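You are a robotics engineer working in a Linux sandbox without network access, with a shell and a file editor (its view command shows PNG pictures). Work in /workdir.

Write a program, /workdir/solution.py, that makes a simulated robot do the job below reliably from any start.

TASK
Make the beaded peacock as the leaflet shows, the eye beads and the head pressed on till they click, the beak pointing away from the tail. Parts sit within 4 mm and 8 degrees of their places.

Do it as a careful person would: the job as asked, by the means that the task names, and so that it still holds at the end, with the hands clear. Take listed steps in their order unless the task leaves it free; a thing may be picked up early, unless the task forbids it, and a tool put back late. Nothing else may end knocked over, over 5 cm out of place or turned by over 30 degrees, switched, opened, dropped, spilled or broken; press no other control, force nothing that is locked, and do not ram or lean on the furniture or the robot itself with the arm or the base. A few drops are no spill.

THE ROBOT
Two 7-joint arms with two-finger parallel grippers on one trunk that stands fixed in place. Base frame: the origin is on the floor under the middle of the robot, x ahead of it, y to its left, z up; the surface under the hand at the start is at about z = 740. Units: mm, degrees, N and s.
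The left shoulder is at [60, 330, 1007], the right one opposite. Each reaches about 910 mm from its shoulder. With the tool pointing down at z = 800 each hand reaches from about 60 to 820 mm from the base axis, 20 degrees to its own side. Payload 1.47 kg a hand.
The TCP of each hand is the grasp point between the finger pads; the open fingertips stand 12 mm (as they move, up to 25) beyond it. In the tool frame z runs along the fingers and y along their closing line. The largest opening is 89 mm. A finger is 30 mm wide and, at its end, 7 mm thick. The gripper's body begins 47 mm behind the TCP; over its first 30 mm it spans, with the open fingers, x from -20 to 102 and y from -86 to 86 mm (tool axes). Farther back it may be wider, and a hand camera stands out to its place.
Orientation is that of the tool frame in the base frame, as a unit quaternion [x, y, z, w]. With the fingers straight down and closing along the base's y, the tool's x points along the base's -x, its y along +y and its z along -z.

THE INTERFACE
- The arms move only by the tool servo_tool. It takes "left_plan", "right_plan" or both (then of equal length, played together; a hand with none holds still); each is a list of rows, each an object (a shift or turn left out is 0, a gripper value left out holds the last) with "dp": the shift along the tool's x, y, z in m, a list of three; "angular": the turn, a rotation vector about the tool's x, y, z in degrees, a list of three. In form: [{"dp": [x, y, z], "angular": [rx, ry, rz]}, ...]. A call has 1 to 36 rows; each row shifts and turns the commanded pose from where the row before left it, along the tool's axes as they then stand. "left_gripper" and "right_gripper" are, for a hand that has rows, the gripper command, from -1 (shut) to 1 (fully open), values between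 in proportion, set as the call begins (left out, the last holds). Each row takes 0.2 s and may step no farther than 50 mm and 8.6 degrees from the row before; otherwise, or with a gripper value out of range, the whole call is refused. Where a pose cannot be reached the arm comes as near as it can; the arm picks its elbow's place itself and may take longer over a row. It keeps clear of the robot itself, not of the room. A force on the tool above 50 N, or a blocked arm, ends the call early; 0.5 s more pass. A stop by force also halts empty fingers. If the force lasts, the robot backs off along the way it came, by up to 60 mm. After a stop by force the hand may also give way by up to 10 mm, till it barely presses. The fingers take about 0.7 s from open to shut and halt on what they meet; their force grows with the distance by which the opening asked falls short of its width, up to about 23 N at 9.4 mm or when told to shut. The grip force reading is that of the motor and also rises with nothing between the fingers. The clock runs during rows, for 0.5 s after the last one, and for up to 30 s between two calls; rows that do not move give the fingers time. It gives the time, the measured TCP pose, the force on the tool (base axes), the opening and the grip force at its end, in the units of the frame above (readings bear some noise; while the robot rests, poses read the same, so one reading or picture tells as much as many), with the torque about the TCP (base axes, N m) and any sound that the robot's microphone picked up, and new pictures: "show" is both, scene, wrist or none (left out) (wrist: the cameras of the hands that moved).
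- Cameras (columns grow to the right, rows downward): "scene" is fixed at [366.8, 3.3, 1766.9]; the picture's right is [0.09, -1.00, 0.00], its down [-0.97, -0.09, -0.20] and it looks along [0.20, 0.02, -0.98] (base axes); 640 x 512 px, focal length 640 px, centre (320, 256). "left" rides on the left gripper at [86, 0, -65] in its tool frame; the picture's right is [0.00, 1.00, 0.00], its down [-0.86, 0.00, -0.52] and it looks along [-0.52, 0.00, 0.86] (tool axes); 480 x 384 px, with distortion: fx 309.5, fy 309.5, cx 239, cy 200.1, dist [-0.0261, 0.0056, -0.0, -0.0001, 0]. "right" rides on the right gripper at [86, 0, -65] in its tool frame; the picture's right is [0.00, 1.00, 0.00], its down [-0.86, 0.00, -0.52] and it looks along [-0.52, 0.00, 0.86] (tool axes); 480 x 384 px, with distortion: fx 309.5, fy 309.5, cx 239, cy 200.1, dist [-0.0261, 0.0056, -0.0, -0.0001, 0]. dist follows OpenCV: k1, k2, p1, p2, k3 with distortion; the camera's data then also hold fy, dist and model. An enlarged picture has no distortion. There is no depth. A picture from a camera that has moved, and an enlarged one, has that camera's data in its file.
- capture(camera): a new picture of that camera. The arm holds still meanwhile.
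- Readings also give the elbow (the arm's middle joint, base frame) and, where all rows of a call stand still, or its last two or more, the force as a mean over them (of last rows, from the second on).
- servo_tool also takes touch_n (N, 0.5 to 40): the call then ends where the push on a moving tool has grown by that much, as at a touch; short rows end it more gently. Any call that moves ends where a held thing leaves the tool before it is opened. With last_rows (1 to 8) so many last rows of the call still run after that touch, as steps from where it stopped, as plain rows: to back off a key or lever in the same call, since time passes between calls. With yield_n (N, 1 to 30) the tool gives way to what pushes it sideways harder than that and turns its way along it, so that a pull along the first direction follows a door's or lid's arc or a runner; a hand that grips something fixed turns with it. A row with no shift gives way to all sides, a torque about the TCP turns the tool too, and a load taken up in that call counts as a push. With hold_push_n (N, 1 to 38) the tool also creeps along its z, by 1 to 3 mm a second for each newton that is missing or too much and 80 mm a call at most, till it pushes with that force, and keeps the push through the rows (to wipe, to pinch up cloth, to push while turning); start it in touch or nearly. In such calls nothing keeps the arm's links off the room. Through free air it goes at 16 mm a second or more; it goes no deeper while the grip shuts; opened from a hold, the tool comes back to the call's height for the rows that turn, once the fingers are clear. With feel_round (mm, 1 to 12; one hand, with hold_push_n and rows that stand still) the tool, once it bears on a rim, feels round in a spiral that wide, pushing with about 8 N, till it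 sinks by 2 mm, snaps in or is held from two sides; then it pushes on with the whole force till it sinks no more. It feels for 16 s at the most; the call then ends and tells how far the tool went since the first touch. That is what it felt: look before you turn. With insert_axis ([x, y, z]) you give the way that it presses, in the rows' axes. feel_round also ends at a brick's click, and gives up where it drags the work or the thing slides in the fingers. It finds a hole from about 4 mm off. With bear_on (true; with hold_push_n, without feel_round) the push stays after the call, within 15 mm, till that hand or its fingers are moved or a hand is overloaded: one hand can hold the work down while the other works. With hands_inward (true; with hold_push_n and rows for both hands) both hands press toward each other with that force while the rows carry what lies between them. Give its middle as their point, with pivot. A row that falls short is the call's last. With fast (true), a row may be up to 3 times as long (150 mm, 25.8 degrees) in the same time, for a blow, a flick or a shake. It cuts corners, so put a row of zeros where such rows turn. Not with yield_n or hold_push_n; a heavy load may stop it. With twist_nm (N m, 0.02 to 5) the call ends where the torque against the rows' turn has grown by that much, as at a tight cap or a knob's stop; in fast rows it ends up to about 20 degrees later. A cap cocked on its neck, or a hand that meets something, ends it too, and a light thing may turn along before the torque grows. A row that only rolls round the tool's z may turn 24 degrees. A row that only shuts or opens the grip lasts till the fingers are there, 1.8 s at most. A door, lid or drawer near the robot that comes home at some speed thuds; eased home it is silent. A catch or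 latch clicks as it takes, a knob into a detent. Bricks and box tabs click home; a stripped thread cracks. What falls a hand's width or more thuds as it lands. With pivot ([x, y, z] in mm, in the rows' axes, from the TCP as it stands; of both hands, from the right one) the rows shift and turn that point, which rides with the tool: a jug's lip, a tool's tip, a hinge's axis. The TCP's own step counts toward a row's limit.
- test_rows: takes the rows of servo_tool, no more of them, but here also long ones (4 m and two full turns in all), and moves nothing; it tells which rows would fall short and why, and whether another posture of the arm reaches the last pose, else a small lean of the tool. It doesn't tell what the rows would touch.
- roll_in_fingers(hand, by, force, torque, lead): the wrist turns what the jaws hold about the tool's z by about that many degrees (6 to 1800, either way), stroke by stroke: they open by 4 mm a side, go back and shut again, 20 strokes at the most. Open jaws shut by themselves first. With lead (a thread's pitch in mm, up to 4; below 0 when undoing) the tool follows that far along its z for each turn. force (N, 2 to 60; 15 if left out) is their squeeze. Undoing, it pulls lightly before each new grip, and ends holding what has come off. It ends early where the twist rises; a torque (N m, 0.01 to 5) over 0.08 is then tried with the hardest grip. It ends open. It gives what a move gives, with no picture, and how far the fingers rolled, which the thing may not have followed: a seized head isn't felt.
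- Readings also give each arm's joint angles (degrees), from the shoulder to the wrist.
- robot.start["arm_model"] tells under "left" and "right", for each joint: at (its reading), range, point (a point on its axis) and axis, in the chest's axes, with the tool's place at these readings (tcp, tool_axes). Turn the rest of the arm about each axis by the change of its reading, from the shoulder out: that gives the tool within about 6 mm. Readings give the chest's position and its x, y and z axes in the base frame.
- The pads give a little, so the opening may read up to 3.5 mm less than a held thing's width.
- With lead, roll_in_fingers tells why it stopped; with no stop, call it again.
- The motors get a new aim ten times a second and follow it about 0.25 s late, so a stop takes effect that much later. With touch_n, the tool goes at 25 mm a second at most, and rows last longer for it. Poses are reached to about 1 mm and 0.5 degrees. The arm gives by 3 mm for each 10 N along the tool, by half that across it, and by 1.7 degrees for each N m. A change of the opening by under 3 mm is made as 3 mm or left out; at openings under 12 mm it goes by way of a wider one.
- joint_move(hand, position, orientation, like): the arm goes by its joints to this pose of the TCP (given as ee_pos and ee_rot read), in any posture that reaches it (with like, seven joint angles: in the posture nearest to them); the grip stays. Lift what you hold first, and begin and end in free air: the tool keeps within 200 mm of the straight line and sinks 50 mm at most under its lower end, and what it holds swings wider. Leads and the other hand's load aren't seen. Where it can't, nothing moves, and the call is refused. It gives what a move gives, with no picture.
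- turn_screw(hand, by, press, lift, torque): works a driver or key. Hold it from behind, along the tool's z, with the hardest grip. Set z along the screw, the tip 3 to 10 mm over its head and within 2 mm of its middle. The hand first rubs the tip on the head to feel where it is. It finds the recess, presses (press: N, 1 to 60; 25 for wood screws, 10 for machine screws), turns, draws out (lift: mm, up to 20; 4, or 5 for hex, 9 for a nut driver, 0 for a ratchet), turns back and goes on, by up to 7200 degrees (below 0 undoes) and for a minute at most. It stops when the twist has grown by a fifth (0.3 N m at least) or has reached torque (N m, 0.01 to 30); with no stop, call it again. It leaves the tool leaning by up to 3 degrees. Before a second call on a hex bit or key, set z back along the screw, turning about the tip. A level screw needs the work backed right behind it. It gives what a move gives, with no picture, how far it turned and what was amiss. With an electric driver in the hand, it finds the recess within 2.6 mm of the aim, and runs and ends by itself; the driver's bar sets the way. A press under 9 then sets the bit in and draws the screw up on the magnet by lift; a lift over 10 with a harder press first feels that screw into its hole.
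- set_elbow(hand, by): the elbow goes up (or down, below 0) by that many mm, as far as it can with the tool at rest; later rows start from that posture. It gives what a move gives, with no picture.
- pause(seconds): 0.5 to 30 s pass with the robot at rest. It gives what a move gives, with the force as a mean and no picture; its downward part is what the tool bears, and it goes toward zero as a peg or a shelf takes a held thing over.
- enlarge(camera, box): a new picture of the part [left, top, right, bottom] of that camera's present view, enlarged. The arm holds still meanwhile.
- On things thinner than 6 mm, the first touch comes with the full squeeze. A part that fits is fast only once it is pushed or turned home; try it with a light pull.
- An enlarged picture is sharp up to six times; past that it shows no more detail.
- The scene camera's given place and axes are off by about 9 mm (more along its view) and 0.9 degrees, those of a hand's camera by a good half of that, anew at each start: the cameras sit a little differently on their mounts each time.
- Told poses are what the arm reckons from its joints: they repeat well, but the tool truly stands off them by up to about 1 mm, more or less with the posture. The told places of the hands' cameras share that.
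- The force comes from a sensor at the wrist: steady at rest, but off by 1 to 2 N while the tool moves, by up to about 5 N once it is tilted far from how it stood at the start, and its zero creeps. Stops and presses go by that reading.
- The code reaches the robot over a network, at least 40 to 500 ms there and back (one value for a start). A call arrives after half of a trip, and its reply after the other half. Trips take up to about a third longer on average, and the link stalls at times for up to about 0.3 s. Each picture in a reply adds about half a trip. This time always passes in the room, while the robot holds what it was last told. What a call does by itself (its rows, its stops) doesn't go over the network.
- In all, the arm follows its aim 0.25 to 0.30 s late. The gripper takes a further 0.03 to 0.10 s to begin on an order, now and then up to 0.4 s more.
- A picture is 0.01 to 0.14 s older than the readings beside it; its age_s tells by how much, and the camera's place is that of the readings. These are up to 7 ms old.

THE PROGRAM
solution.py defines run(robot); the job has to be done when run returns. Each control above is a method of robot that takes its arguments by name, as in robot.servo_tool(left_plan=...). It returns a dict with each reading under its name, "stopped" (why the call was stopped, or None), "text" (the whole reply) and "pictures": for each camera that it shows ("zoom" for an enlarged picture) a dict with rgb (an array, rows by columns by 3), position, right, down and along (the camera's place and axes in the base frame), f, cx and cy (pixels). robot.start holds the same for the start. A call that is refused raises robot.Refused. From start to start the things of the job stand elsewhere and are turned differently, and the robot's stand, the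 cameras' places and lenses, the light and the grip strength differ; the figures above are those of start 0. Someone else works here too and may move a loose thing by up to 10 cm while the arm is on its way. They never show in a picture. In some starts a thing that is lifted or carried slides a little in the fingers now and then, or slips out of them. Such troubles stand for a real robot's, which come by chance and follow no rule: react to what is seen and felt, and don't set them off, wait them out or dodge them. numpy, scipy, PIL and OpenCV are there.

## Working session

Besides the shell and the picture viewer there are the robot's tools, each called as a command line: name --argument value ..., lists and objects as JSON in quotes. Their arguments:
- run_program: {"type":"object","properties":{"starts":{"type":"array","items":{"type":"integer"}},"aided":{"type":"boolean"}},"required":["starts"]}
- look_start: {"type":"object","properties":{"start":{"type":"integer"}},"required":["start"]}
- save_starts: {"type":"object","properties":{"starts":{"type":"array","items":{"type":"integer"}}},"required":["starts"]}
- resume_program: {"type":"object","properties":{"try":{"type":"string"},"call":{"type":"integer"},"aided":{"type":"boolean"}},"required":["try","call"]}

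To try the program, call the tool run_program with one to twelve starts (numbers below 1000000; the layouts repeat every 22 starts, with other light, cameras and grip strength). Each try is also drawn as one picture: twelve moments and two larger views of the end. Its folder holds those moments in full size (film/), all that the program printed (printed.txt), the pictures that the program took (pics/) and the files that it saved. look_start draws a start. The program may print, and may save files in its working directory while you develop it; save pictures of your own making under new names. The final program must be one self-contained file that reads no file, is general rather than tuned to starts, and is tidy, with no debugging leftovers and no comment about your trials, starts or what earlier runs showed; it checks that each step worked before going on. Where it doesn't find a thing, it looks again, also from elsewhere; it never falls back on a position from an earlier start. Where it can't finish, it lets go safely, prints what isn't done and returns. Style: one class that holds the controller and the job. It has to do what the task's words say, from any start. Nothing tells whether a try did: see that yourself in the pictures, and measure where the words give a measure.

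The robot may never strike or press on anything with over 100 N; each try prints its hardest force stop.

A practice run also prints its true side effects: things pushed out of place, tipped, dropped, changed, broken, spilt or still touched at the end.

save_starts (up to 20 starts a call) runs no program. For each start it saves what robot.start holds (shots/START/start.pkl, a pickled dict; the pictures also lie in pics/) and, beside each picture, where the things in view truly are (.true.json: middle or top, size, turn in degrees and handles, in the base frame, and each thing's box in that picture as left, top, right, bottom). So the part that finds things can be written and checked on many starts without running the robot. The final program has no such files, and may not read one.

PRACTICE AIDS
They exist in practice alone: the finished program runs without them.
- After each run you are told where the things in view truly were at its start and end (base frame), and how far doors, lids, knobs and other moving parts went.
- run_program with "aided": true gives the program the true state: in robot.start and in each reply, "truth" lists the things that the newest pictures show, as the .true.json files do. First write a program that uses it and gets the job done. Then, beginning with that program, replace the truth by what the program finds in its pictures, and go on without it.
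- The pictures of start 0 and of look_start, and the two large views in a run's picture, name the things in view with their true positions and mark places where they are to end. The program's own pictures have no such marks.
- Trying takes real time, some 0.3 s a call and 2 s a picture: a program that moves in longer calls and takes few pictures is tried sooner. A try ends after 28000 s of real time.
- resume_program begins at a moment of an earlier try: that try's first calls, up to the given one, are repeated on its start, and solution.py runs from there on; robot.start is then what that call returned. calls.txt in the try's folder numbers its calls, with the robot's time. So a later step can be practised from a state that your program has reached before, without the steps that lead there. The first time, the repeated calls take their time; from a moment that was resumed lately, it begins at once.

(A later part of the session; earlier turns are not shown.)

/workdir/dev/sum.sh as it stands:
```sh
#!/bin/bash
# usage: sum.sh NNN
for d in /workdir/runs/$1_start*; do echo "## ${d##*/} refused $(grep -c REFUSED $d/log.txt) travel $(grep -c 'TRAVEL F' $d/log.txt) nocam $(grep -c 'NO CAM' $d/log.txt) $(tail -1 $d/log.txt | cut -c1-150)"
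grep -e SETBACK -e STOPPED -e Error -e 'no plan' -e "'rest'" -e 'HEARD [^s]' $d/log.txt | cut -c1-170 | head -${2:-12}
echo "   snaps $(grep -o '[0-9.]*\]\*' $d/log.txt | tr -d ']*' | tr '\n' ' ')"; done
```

run_program --starts '[3,7,11,13,20,21]'

```text
start 3: the program ran to its end; ended at 1244 s after 790 calls; force stops 0; side effects: none; picture: runs/019_start3/film.png
truly, at the start (base frame, mm): peacock plinth middle [604.0, 23.0, 785.0], turned -21.0 degrees; quill middle [681.0, 365.0, 799.0], turned 90.0 degrees; large navy silk bead middle [555.0, 179.0, 766.0], turned -6.0 degrees; quill middle [681.0, 323.0, 799.0], turned 90.0 degrees; large teal silk bead middle [630.0, 217.0, 766.0], turned -1.0 degrees; quill middle [681.0, 281.0, 799.0], turned 90.0 degrees; large navy silk bead middle [513.0, 277.0, 757.0], turned -139.0 degrees; quill middle [682.0, 239.0, 799.0], turned 90.0 degrees; large teal silk bead middle [707.0, 161.0, 757.0], turned 34.0 degrees; quill middle [682.0, 197.0, 799.0], turned 90.0 degrees; large navy silk bead middle [754.0, 343.0, 757.0], turned -2.0 degrees; lapis body bead middle [536.0, -355.0, 761.0], turned 64.0 degrees; eye bead middle [619.0, -163.0, 762.0], turned -5.0 degrees; eye bead middle [651.0, -260.0, 762.0], turned 79.0 degrees; eye bead middle [732.0, -187.0, 754.0], turned 48.0 degrees; eye bead middle [491.0, -216.0, 753.0], turned -29.0 degrees
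truly, at the end (base frame, mm): peacock plinth middle [604.0, 23.0, 785.0], turned -21.0 degrees; quill middle [658.0, 31.0, 826.0], turned 59.0 degrees; large navy silk bead middle [672.0, 26.0, 839.0], turned 27.0 degrees; quill middle [568.0, 66.0, 826.0], turned 103.0 degrees; large teal silk bead middle [581.0, 60.0, 858.0], turned -16.0 degrees; quill middle [588.0, 57.0, 841.0], turned 93.0 degrees; large navy silk bead middle [555.0, 71.0, 839.0], turned -128.0 degrees; quill middle [638.0, 39.0, 841.0], turned 82.0 degrees; large teal silk bead middle [646.0, 36.0, 858.0], turned 96.0 degrees; quill middle [612.0, 47.0, 846.0], turned 80.0 degrees; large navy silk bead middle [612.0, 47.0, 865.0], turned -42.0 degrees; lapis body bead middle [595.0, 2.0, 797.0], turned 27.0 degrees; eye bead middle [698.0, 17.0, 866.0], turned 134.0 degrees; eye bead middle [530.0, 82.0, 866.0], turned -40.0 degrees; eye bead middle [661.0, 32.0, 894.0], turned -135.0 degrees; eye bead middle [612.0, 47.0, 904.0], turned -65.0 degrees
quill: the quill is no longer there
quill: the quill is no longer there
head: the head had to be drawn into the open
head: the head had to be drawn into the open
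head: the head had to be drawn into the open
head: the head needs another grasp
head: the head needs another grasp
head: the head needs another grasp
The peacock is complete.

start 7: the program ran to its end; ended at 1672 s after 922 calls; force stops 0; side effects: none; picture: runs/019_start7/film.png
truly, at the start (base frame, mm): peacock plinth middle [611.0, -7.0, 785.0], turned 170.0 degrees; quill middle [631.0, 365.0, 799.0], turned 90.0 degrees; large navy silk bead middle [609.0, 401.0, 757.0], turned 81.0 degrees; quill middle [631.0, 323.0, 799.0], turned 90.0 degrees; large teal silk bead middle [709.0, 221.0, 757.0], turned -42.0 degrees; quill middle [631.0, 281.0, 799.0], turned 90.0 degrees; large navy silk bead middle [472.0, 351.0, 749.0], turned 113.0 degrees; quill middle [632.0, 239.0, 799.0], turned 90.0 degrees; large teal silk bead middle [578.0, 201.0, 766.0], turned 154.0 degrees; quill middle [632.0, 197.0, 799.0], turned 90.0 degrees; large navy silk bead middle [465.0, 258.0, 757.0], turned 115.0 degrees; lapis body bead middle [463.0, -351.0, 761.0], turned -67.0 degrees; eye bead middle [684.0, -298.0, 753.0], turned -49.0 degrees; eye bead middle [653.0, -202.0, 762.0], turned -74.0 degrees; eye bead middle [719.0, -244.0, 753.0], turned -17.0 degrees; eye bead middle [430.0, -189.0, 753.0], turned -28.0 degrees
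truly, at the end (base frame, mm): peacock plinth middle [611.0, -7.0, 785.0], turned 170.0 degrees; quill middle [559.0, -23.0, 826.0], turned 44.0 degrees; large navy silk bead middle [545.0, -20.0, 839.0], turned 113.0 degrees; quill middle [654.0, -42.0, 826.0], turned 89.0 degrees; large teal silk bead middle [572.0, -25.0, 858.0], turned -4.0 degrees; quill middle [633.0, -36.0, 841.0], turned 67.0 degrees; large navy silk bead middle [607.0, -35.0, 865.0], turned -14.0 degrees; quill middle [580.0, -27.0, 841.0], turned 37.0 degrees; large teal silk bead middle [641.0, -37.0, 858.0], turned -78.0 degrees; quill middle [607.0, -34.0, 846.0], turned 94.0 degrees; large navy silk bead middle [667.0, -45.0, 839.0], turned -4.0 degrees; lapis body bead middle [615.0, 16.0, 797.0], turned 109.0 degrees; eye bead middle [608.0, -36.0, 904.0], turned -63.0 degrees; eye bead middle [557.0, -21.0, 894.0], turned -72.0 degrees; eye bead middle [518.0, -14.0, 866.0], turned -30.0 degrees; eye bead middle [694.0, -51.0, 866.0], turned -118.0 degrees
navy: the navy is no longer there
head: the head had to be drawn into the open
head: the head has shifted in the fingers
head: the part cannot be placed in this grip
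head: the part cannot be placed in this grip
head: the part was set down as it came
head: the head needs another grasp
head: the head has shifted in the fingers
head: the part cannot be placed in this grip
head: the part cannot be placed in this grip
head: the part was set down as it came
head: the head did not go on
The peacock is complete.

start 11: the program ran to its end; ended at 1038 s after 664 calls; force stops 0; side effects: none; picture: runs/019_start11/film.png
truly, at the start (base frame, mm): peacock plinth middle [573.0, 50.0, 785.0], turned 119.0 degrees; quill middle [631.0, 365.0, 799.0], turned 90.0 degrees; large navy silk bead middle [555.0, 401.0, 757.0], turned -2.0 degrees; quill middle [631.0, 323.0, 799.0], turned 90.0 degrees; large teal silk bead middle [696.0, 263.0, 757.0], turned -41.0 degrees; quill middle [631.0, 281.0, 799.0], turned 90.0 degrees; large navy silk bead middle [581.0, 274.0, 766.0], turned -167.0 degrees; quill middle [632.0, 239.0, 799.0], turned 90.0 degrees; large teal silk bead middle [598.0, 401.0, 757.0], turned -156.0 degrees; quill middle [632.0, 197.0, 799.0], turned 90.0 degrees; large navy silk bead middle [463.0, 254.0, 757.0], turned 104.0 degrees; lapis body bead middle [423.0, -331.0, 761.0], turned 50.0 degrees; eye bead middle [621.0, -200.0, 762.0], turned -108.0 degrees; eye bead middle [595.0, -272.0, 762.0], turned -101.0 degrees; eye bead middle [693.0, -142.0, 753.0], turned 166.0 degrees; eye bead middle [479.0, -221.0, 753.0], turned 85.0 degrees
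truly, at the end (base frame, mm): peacock plinth middle [573.0, 50.0, 785.0], turned 119.0 degrees; large navy silk bead middle [522.0, 93.0, 839.0], turned -156.0 degrees; quill middle [574.0, -5.0, 826.0], turned 35.0 degrees; large teal silk bead middle [533.0, 67.0, 858.0], turned -105.0 degrees; quill middle [563.0, 14.0, 841.0], turned 28.0 degrees; large navy silk bead middle [548.0, 38.0, 865.0], turned 161.0 degrees; quill middle [537.0, 60.0, 841.0], turned -37.0 degrees; large teal silk bead middle [567.0, 7.0, 858.0], turned -134.0 degrees; quill middle [549.0, 38.0, 846.0], turned 42.0 degrees; large navy silk bead middle [581.0, -17.0, 839.0], turned 175.0 degrees; lapis body bead middle [595.0, 62.0, 797.0], turned -16.0 degrees; eye bead middle [509.0, 117.0, 866.0], turned -39.0 degrees; eye bead middle [594.0, -42.0, 866.0], turned 110.0 degrees; eye bead middle [574.0, -7.0, 894.0], turned 130.0 degrees; eye bead middle [547.0, 38.0, 904.0], turned -145.0 degrees; eye bead middle [525.0, 80.0, 894.0], turned -24.0 degrees
quill: the quill has left the fingers
The peacock is complete.

start 13: the program ran to its end; ended at 2070 s after 1068 calls; force stops 0; side effects: none; picture: runs/019_start13/film.png
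truly, at the start (base frame, mm): peacock plinth middle [580.0, 35.0, 785.0], turned 47.0 degrees; quill middle [631.0, 365.0, 799.0], turned 90.0 degrees; large navy silk bead middle [510.0, 383.0, 766.0], turned 55.0 degrees; quill middle [631.0, 323.0, 799.0], turned 90.0 degrees; large teal silk bead middle [677.0, 241.0, 757.0], turned 44.0 degrees; quill middle [631.0, 281.0, 799.0], turned 90.0 degrees; large navy silk bead middle [469.0, 236.0, 757.0], turned -54.0 degrees; quill middle [632.0, 239.0, 799.0], turned 90.0 degrees; large teal silk bead middle [540.0, 196.0, 766.0], turned 90.0 degrees; quill middle [632.0, 197.0, 799.0], turned 90.0 degrees; large navy silk bead middle [464.0, 347.0, 757.0], turned 151.0 degrees; lapis body bead middle [549.0, -298.0, 770.0], turned -5.0 degrees; eye bead middle [443.0, -122.0, 753.0], turned -29.0 degrees; eye bead middle [611.0, -149.0, 762.0], turned -62.0 degrees; eye bead middle [694.0, -165.0, 753.0], turned -37.0 degrees; eye bead middle [693.0, -236.0, 753.0], turned -89.0 degrees
truly, at the end (base frame, mm): peacock plinth middle [580.0, 35.0, 785.0], turned 47.0 degrees; quill middle [595.0, 88.0, 826.0], turned 126.0 degrees; large navy silk bead middle [563.0, 52.0, 865.0], turned 74.0 degrees; quill middle [529.0, 17.0, 826.0], turned -31.0 degrees; large teal silk bead middle [585.0, 79.0, 858.0], turned -93.0 degrees; quill middle [544.0, 33.0, 841.0], turned -44.0 degrees; large navy silk bead middle [605.0, 97.0, 839.0], turned -164.0 degrees; quill middle [579.0, 73.0, 841.0], turned 152.0 degrees; large teal silk bead middle [539.0, 27.0, 858.0], turned -29.0 degrees; quill middle [562.0, 52.0, 846.0], turned 153.0 degrees; large navy silk bead middle [520.0, 6.0, 839.0], turned 53.0 degrees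; lapis body bead middle [598.0, 18.0, 797.0], turned 37.0 degrees; eye bead middle [502.0, -15.0, 866.0], turned -32.0 degrees; eye bead middle [563.0, 51.0, 904.0], turned -155.0 degrees; eye bead middle [624.0, 117.0, 866.0], turned -147.0 degrees; eye bead middle [529.0, 15.0, 894.0], turned 101.0 degrees
eye: the hand did not get there
eye: the eye needs another grasp
eye: the eye needs another grasp
head: the head is no longer there
head: no head can be brought to its place
head: no head can be brought to its place
head: no head can be brought to its place
head: no head can be brought to its place
head: no head can be brought to its place
head: no head can be brought to its place
head: no head can be brought to its place
head: no head can be brought to its place
head: no head can be brought to its place
head: no head can be brought to its place
head: no head can be brought to its place
head: no head can be brought to its place
Not done: head

start 20: the program ran to its end; ended at 1497 s after 908 calls; force stops 0; side effects: none; picture: runs/019_start20/film.png
truly, at the start (base frame, mm): peacock plinth middle [610.0, 43.0, 785.0], turned 55.0 degrees; quill middle [681.0, 365.0, 799.0], turned 90.0 degrees; large navy silk bead middle [555.0, 378.0, 766.0], turned 125.0 degrees; quill middle [681.0, 323.0, 799.0], turned 90.0 degrees; large teal silk bead middle [532.0, 284.0, 757.0], turned 171.0 degrees; quill middle [681.0, 281.0, 799.0], turned 90.0 degrees; large navy silk bead middle [635.0, 320.0, 766.0], turned -55.0 degrees; quill middle [682.0, 239.0, 799.0], turned 90.0 degrees; large teal silk bead middle [618.0, 188.0, 766.0], turned 115.0 degrees; quill middle [682.0, 197.0, 799.0], turned 90.0 degrees; large navy silk bead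 middle [555.0, 230.0, 766.0], turned 1.0 degrees; lapis body bead middle [535.0, -298.0, 761.0], turned 118.0 degrees; eye bead middle [675.0, -246.0, 762.0], turned -58.0 degrees; eye bead middle [743.0, -176.0, 753.0], turned -109.0 degrees; eye bead middle [547.0, -208.0, 762.0], turned -77.0 degrees; eye bead middle [600.0, -202.0, 762.0], turned 61.0 degrees
truly, at the end (base frame, mm): peacock plinth middle [610.0, 43.0, 785.0], turned 55.0 degrees; quill middle [617.0, 97.0, 826.0], turned 156.0 degrees; large navy silk bead middle [555.0, 5.0, 839.0], turned 8.0 degrees; quill middle [562.0, 17.0, 826.0], turned -23.0 degrees; large teal silk bead middle [571.0, 28.0, 858.0], turned 48.0 degrees; quill middle [575.0, 35.0, 841.0], turned -21.0 degrees; large navy silk bead middle [591.0, 58.0, 865.0], turned -14.0 degrees; quill middle [605.0, 79.0, 841.0], turned 148.0 degrees; large teal silk bead middle [610.0, 86.0, 858.0], turned -162.0 degrees; quill middle [590.0, 58.0, 846.0], turned -22.0 degrees; large navy silk bead middle [625.0, 108.0, 839.0], turned 86.0 degrees; lapis body bead middle [630.0, 30.0, 797.0], turned 64.0 degrees; eye bead middle [619.0, 97.0, 894.0], turned -156.0 degrees; eye bead middle [592.0, 59.0, 904.0], turned 50.0 degrees; eye bead middle [540.0, -18.0, 866.0], turned 103.0 degrees; eye bead middle [641.0, 132.0, 866.0], turned 145.0 degrees
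eye: the eye has left the fingers
eye: the eye did not go on
eye: the eye has shifted in the fingers
eye: the eye needs another grasp
eye: the eye needs another grasp
eye: the eye had to be drawn into the open
head: the head had to be drawn into the open
head: the head is no longer there
head: the head has shifted in the fingers
head: the part cannot be placed in this grip
head: the part cannot be placed in this grip
head: the part was set down as it came
The peacock is complete.

start 21: the program ran to its end; ended at 1924 s after 1099 calls; force stops 0; side effects: none; picture: runs/019_start21/film.png
truly, at the start (base frame, mm): peacock plinth middle [637.0, 141.0, 785.0], turned -21.0 degrees; quill middle [751.0, 469.0, 799.0], turned 86.0 degrees; large navy silk bead middle [582.0, 497.0, 757.0], turned -66.0 degrees; quill middle [748.0, 427.0, 799.0], turned 86.0 degrees; large teal silk bead middle [581.0, 424.0, 757.0], turned 136.0 degrees; quill middle [745.0, 385.0, 799.0], turned 86.0 degrees; large navy silk bead middle [652.0, 361.0, 766.0], turned 86.0 degrees; quill middle [741.0, 343.0, 799.0], turned 86.0 degrees; large teal silk bead middle [582.0, 294.0, 757.0], turned 17.0 degrees; quill middle [738.0, 301.0, 799.0], turned 86.0 degrees; large navy silk bead middle [697.0, 340.0, 766.0], turned 14.0 degrees; lapis body bead middle [646.0, -260.0, 761.0], turned 32.0 degrees; eye bead middle [694.0, -186.0, 762.0], turned 164.0 degrees; eye bead middle [805.0, -74.0, 753.0], turned 34.0 degrees; eye bead middle [578.0, -133.0, 753.0], turned 123.0 degrees; eye bead middle [805.0, -146.0, 753.0], turned 32.0 degrees
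truly, at the end (base frame, mm): peacock plinth middle [637.0, 141.0, 785.0], turned -21.0 degrees; quill middle [647.0, 164.0, 846.0], turned 51.0 degrees; large navy silk bead middle [589.0, 190.0, 839.0], turned -118.0 degrees; quill middle [671.0, 157.0, 841.0], turned 55.0 degrees; large teal silk bead middle [679.0, 154.0, 858.0], turned 101.0 degrees; quill middle [622.0, 176.0, 841.0], turned -125.0 degrees; large navy silk bead middle [705.0, 144.0, 839.0], turned 169.0 degrees; quill middle [691.0, 149.0, 826.0], turned 59.0 degrees; large teal silk bead middle [614.0, 179.0, 858.0], turned -9.0 degrees; quill middle [602.0, 184.0, 826.0], turned 137.0 degrees; large navy silk bead middle [648.0, 163.0, 865.0], turned 4.0 degrees; lapis body bead middle [628.0, 119.0, 797.0], turned 154.0 degrees; eye bead middle [563.0, 201.0, 866.0], turned -80.0 degrees; eye bead middle [648.0, 162.0, 904.0], turned -165.0 degrees; eye bead middle [731.0, 135.0, 866.0], turned 162.0 degrees; eye bead middle [694.0, 150.0, 894.0], turned -123.0 degrees
eye: the eye needs another grasp
body: the hand did not get there
head: the head needs another grasp
head: the peacock is not where it was
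head: the head has left the fingers
head: no head can be brought to its place
head: no head can be brought to its place
head: no head can be brought to its place
head: no head can be brought to its place
head: no head can be brought to its place
head: no head can be brought to its place
head: no head can be brought to its place
head: no head can be brought to its place
head: no head can be brought to its place
head: no head can be brought to its place
Not done: head
```

```bash
cd /workdir; dev/sum.sh 019 0; awk '/plan head/{f=1} f' runs/019_start13/log.txt | cut -c1-260 | head -24; echo;  awk '/plan head/{f=1} f' runs/019_start21/log.txt | cut -c1-300 | head -34
```

```text
## 019_start11 refused 1 travel 3 nocam 0  664  1038 end cpu 137 MB 1250 []
   snaps 17.0 16.1 15.1 16.1 17.4 8.1 
## 019_start13 refused 3 travel 8 nocam 1 1068  2070 end cpu 223 MB 1296 [('head', None)]
   snaps 17.9 16.3 17.9 17.2 15.7 
## 019_start20 refused 2 travel 6 nocam 0  908  1497 end cpu 201 MB 1337 []
   snaps 16.9 14.3 12.6 16.2 15.5 13.9 
## 019_start21 refused 1 travel 25 nocam 0 1099  1924 end cpu 247 MB 1205 [('head', None)]
   snaps 15.8 15.4 15.5 16.7 15.9 
## 019_start3 refused 1 travel 0 nocam 0  790  1244 end cpu 174 MB 1189 []
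   snaps 18.0 15.8 18.6 16.3 18.1 10.0 
## 019_start7 refused 1 travel 1 nocam 0  922  1671 end cpu 200 MB 1314 []
   snaps 14.9 15.2 16.9 16.3 15.3 9.3 
 619  1107 == plan head None right cost 14.5 [539.2, -209.0, 757.8] up 0.02 slant 90 h -8 w 17.1 gc 0.4 ('rest', [598.2, 18.8, 849.7], np.float64(-120.0)) cpu 13
 625  1129 check head moved [-0.1, 0.2, 0.5] agree 0.87 of 166 o051
 629  1137 took opening 16.5 of 17.1 grip 23.3
 637  1153 sight grip [1.0, -0.5, 0.2] [0.9, -0.0, -0.4] host [0.5, -1.3, -0.1] plinth [0.5, -1.3, -0.1] doubt 0.44 [([79, 67], [128, 110]), ([18, 83], [33, 145])] o052
 642  1160 push True opening 16.5
 642  1160     [0.4 0.1 9.4] F[0.2 -0.2 0.2] | [0.5 0.2 1.8] F[1.2 0.2 3.4] | [0.2 0.2 1.1] F[2.5 0.8 5.0] | [0.2 0.2 1.4] F[0.2 -0.2 1.6]
 645  1163 check head moved [0.8, -0.8, -0.1] agree 0.04 of 163 o053
 645  1163 SETBACK head None the head is no longer there
 645  1163 survey
 682  1242 surveyed ([580.3, 34.9, 740.7], 47.3, 'agree 0.85') missing [] [('head', 565, 4, 774)]
 682  1242 == no plan head None
 682  1242 SETBACK head None no head can be brought to its place
 682  1242 survey
 717  1316 surveyed ([580.4, 35.0, 740.7], 47.3, 'agree 0.86') missing [] [('head', 565, 4, 774)]
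 717  1316 == no plan head None
 717  1316 SETBACK head None no head can be brought to its place
 717  1316 survey
 752  1395 surveyed ([580.1, 34.9, 740.7], 47.3, 'agree 0.85') missing [] [('head', 565, 4, 774)]
 752  1395 == no plan head None
 752  1395 SETBACK head None no head can be brought to its place
 752  1395 survey
 787  1470 surveyed ([580.4, 34.9, 740.6], 47.4, 'agree 0.85') missing [] [('head', 566, 4, 774)]
 787  1470 == no plan head None
 787  1470 SETBACK head None no head can be brought to its place

 604   969 == plan head None right cost 11.2 [571.8, -69.6, 749.1] up 0.09 slant 90 h 0 w 17.4 gc 3.0 ('rest', [627.4, 118.8, 849.5], np.float64(-30.0)) cpu 13
 610   992 check head moved [0.5, 0.0, 0.8] agree 0.70 of 165 o054
 610   992 SETBACK head None the head needs another grasp
 610   992 == plan head None right cost 10.7 [572.3, -69.6, 749.9] up 0.06 slant 75 h 0 w 16.6 gc 3.0 ('rest', [627.4, 118.8, 849.5], np.float64(-60.0)) cpu 13
 613  1008 check head moved [0.3, 0.1, 0.8] agree 0.85 of 149 o055
 617  1016 took opening 15.2 of 16.6 grip 27.9
 629  1037 sight grip [0.0, 0.0, 0.0] [0.0, 0.0, 0.0] host [-1.0, -4.4, 0.1] plinth [-1.0, -4.4, 0.1] doubt 0.42 [([50, 84, 85, 45], [111, 114, 113, 62]), ([48, 35, 50, 49], [126, 175, 172, 92])] o056
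 629  1037 SETBACK head None the peacock is not where it was
 629  1037 survey
 654  1083 STOPPED joint_move stopped (right hand): the arm was blocked; the commanded pose is now the measured one
 654  1085 TRAVEL FAILED right [545.0, -470.0, 953.1] at [532.5, -431.8, 1021.6] q [-26.2, -2.6, 1.3, 115.5, 32.6, 67.5, -121.3] want [-32.7, 10.1, 3.0, 111.2, 36.2, 68.1, -140.4] stopped (right hand): the arm was blocked; the commanded pose is now the measured one
 655  1085 STOPPED joint_move stopped (right hand): the arm was blocked; the commanded pose is now the measured one
 655  1087 TRAVEL FAILED right [539.6, -470.0, 1041.8] at [535.6, -438.4, 1026.9] q [-26.6, -0.3, 0.6, 111.8, 32.3, 71.1, -123.7] want [-32.6, 7.2, 1.9, 100.2, 32.1, 82.2, -131.0] stopped (right hand): the arm was blocked; the commanded pose is now the measured one
 666  1106 surveyed ([636.8, 141.2, 740.6], -21.4, 'agree 0.81') missing [] []
 673  1117 sight grip [-0.2, -0.4, -1.4] [-1.6, -3.5, 1.4] host [-0.5, -0.3, 0.0] plinth [-0.5, -0.3, 0.0] doubt 0.43 [([62, 74, 82], [112, 118, 113]), ([90, 123, 63], [120, 153, 174])] o057
 699  1144     [-0.9 -0.2 10.5] F[-0.5 -0.1 0.0] | [-0.7 -0.8 6.8] F[-0.2 -0.1 0.6] | [-0.6 -0.7 6.7] F[-0.1 0.0 0.8] | [-0.7 -0.8 6.8] F[0.8 0.2 3.4] | [-0.7 -0.7 6.8] F[-0.2 -0.7 4.3] | [-0.7 -0.8 6.8] F[0.4 -0.2 2.7] | [-0.4 -0.6 7.5] F[-0.0 -0.3 -0.1] | [-0.5 -0.5 11.7] F[0.1 -0.4 -0.2] | [-1.4 
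 699  1144 SETBACK head None the head has left the fingers
 699  1144 survey
 723  1191 STOPPED joint_move stopped (right hand): the arm was blocked; the commanded pose is now the measured one
 723  1193 TRAVEL FAILED right [545.0, -470.0, 953.1] at [523.3, -449.7, 1022.1] q [-20.2, -1.8, -6.4, 113.6, 29.2, 69.9, -113.6] want [-32.7, 10.1, 3.0, 111.2, 36.2, 68.1, -140.4] stopped (right hand): the arm was blocked; the commanded pose is now the measured one
 724  1193 STOPPED joint_move stopped (right hand): the arm was blocked; the commanded pose is now the measured one
 724  1194 TRAVEL FAILED right [539.6, -470.0, 1041.8] at [523.9, -449.2, 1021.9] q [-20.1, -1.6, -6.4, 113.3, 29.1, 70.2, -113.8] want [-32.6, 7.2, 1.9, 100.2, 32.1, 82.2, -131.0] stopped (right hand): the arm was blocked; the commanded pose is now the measured one
 735  1214 surveyed ([636.7, 141.2, 740.5], -21.4, 'agree 0.83') missing [] [('head', 629, 147, 790)]
 735  1214 == no plan head None
 735  1214 SETBACK head None no head can be brought to its place
 735  1214 survey
 756  1256 STOPPED joint_move stopped (right hand): the arm was blocked; the commanded pose is now the measured one
 756  1257 TRAVEL FAILED right [545.0, -470.0, 953.1] at [519.6, -455.5, 1020.3] q [-20.1, -2.8, -6.7, 114.9, 28.2, 68.5, -110.7] want [-32.7, 10.1, 3.0, 111.2, 36.2, 68.1, -140.4] stopped (right hand): the arm was blocked; the commanded pose is now the measured one
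 757  1257 STOPPED joint_move stopped (right hand): the arm was blocked; the commanded pose is now the measured one
 757  1259 TRAVEL FAILED right [539.6, -470.0, 1041.8] at [519.7, -455.0, 1020.6] q [-20.1, -2.7, -6.7, 114.6, 28.2, 68.9, -110.9] want [-32.6, 7.2, 1.9, 100.2, 32.1, 82.2, -131.0] stopped (right hand): the arm was blocked; the commanded pose is now the measured one
 768  1279 surveyed ([636.7, 141.3, 740.5], -21.4, 'agree 0.84') missing [] [('head', 628, 147, 790)]
 768  1279 == no plan head None
 768  1279 SETBACK head None no head can be brought to its place
 768  1279 survey
```

```bash
cd /workdir; python3 - <<'EOF'
import cv2,glob,numpy as np
a=[cv2.imread(glob.glob('runs/019_start13/o052*')[0]),cv2.imread(glob.glob('runs/019_start13/o053*')[0]),cv2.imread(glob.glob('runs/019_start21/o055*')[0])]
b=cv2.imread(glob.glob('runs/019_start21/o056*')[0]);c=cv2.imread(glob.glob('runs/019_start21/o057*')[0])
d=cv2.resize(cv2.imread('shots/21/pics/000_scene.png'),(480,384))
im=np.vstack([np.hstack(a),b,np.hstack([c,d])]);cv2.imwrite('v/s.png',cv2.resize(im,None,fx=.9,fy=.9,interpolation=cv2.INTER_AREA))
EOF
grep ' 699 .*F\[' runs/019_start21/log.txt | cut -c1-1300; ls runs/019_start21/film
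```

```text
 699  1144     [-0.9 -0.2 10.5] F[-0.5 -0.1 0.0] | [-0.7 -0.8 6.8] F[-0.2 -0.1 0.6] | [-0.6 -0.7 6.7] F[-0.1 0.0 0.8] | [-0.7 -0.8 6.8] F[0.8 0.2 3.4] | [-0.7 -0.7 6.8] F[-0.2 -0.7 4.3] | [-0.7 -0.8 6.8] F[0.4 -0.2 2.7] | [-0.4 -0.6 7.5] F[-0.0 -0.3 -0.1] | [-0.5 -0.5 11.7] F[0.1 -0.4 -0.2] | [-1.4 0.1 9.2] F[-0.1 0.0 -0.1] | [-1.8 -0.1 6.6] F[-0.2 -0.1 0.4] | [-2.0 -0.0 6.5] F[-0.2 -0.2 0.7] | [-2.0 -0.0 6.5] F[1.0 0.8 3.3] | [-2.1 -0.0 6.5] F[1.6 1.4 4.9] | [-2.2 -0.1 6.5] F[-0.4 -0.4 1.2] | [-1.8 0.0 9.5] F[-0.0 -0.1 -0.2] | [-1.9 -1.7 10.1] F[-0.0 -0.2 -0.0] | [-1.6 -1.9 6.8] F[-0.2 -0.2 0.6] | [-1.7 -1.9 6.8] F[-0.0 -0.1 0.8] | [-1.7 -1.9 6.7] F[1.2 0.6 3.3] | [-1.8 -1.9 6.7] F[1.7 1.2 4.8] | [-1.8 -2.0 6.7] F[0.4 0.1 2.7] | [-1.6 -1.7 7.2] F[0.5 0.0 -0.1] | [-1.5 -1.7 11.7] F[0.2 -0.1 -0.2] | [1.0 -2.3 9.3] F[0.1 -0.2 -0.2] | [0.6 -2.0 6.4] F[0.2 -0.3 0.2]
00_0s.png
01_53s.png
02_104s.png
03_187s.png
04_295s.png
05_459s.png
06_667s.png
07_822s.png
08_1016s.png
09_1319s.png
10_1624s.png
11_1924s.png
```

View /workdir/v/s.png

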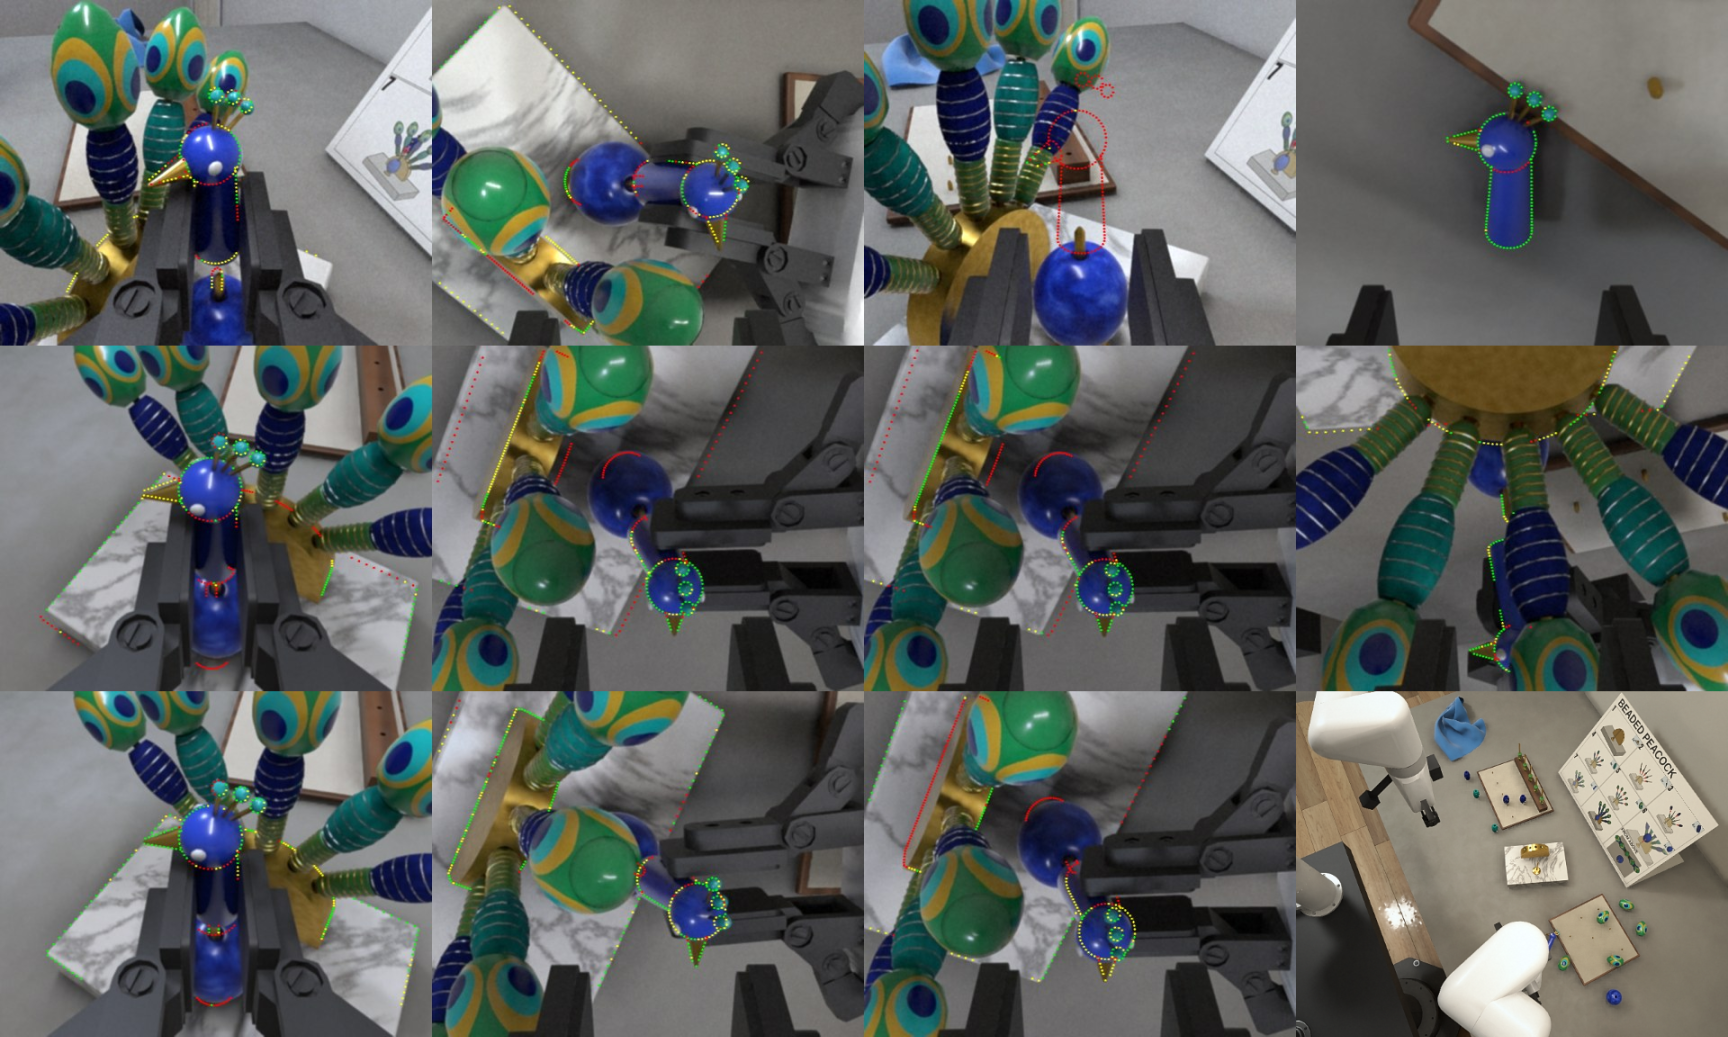

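```bash
cd /workdir && ls && wc -l src/* && cat build.sh
```

```text
__pycache__
build.sh
dev
lib.py
pics
runs
shots
show_truth.py
solution.py
src
start0
v
  256 src/a_base.py
  252 src/a_sight.py
   33 src/b_init.py
  131 src/c_arm.py
  162 src/d_plan.py
  200 src/e_move.py
  211 src/f_see.py
  450 src/g_job.py
 1695 total
#!/bin/bash
# usage: build.sh [dev hook]
cd /workdir; cat src/a_base.py src/a_sight.py src/[b-z]_*.py $1 > ${OUT:-solution.py}
```

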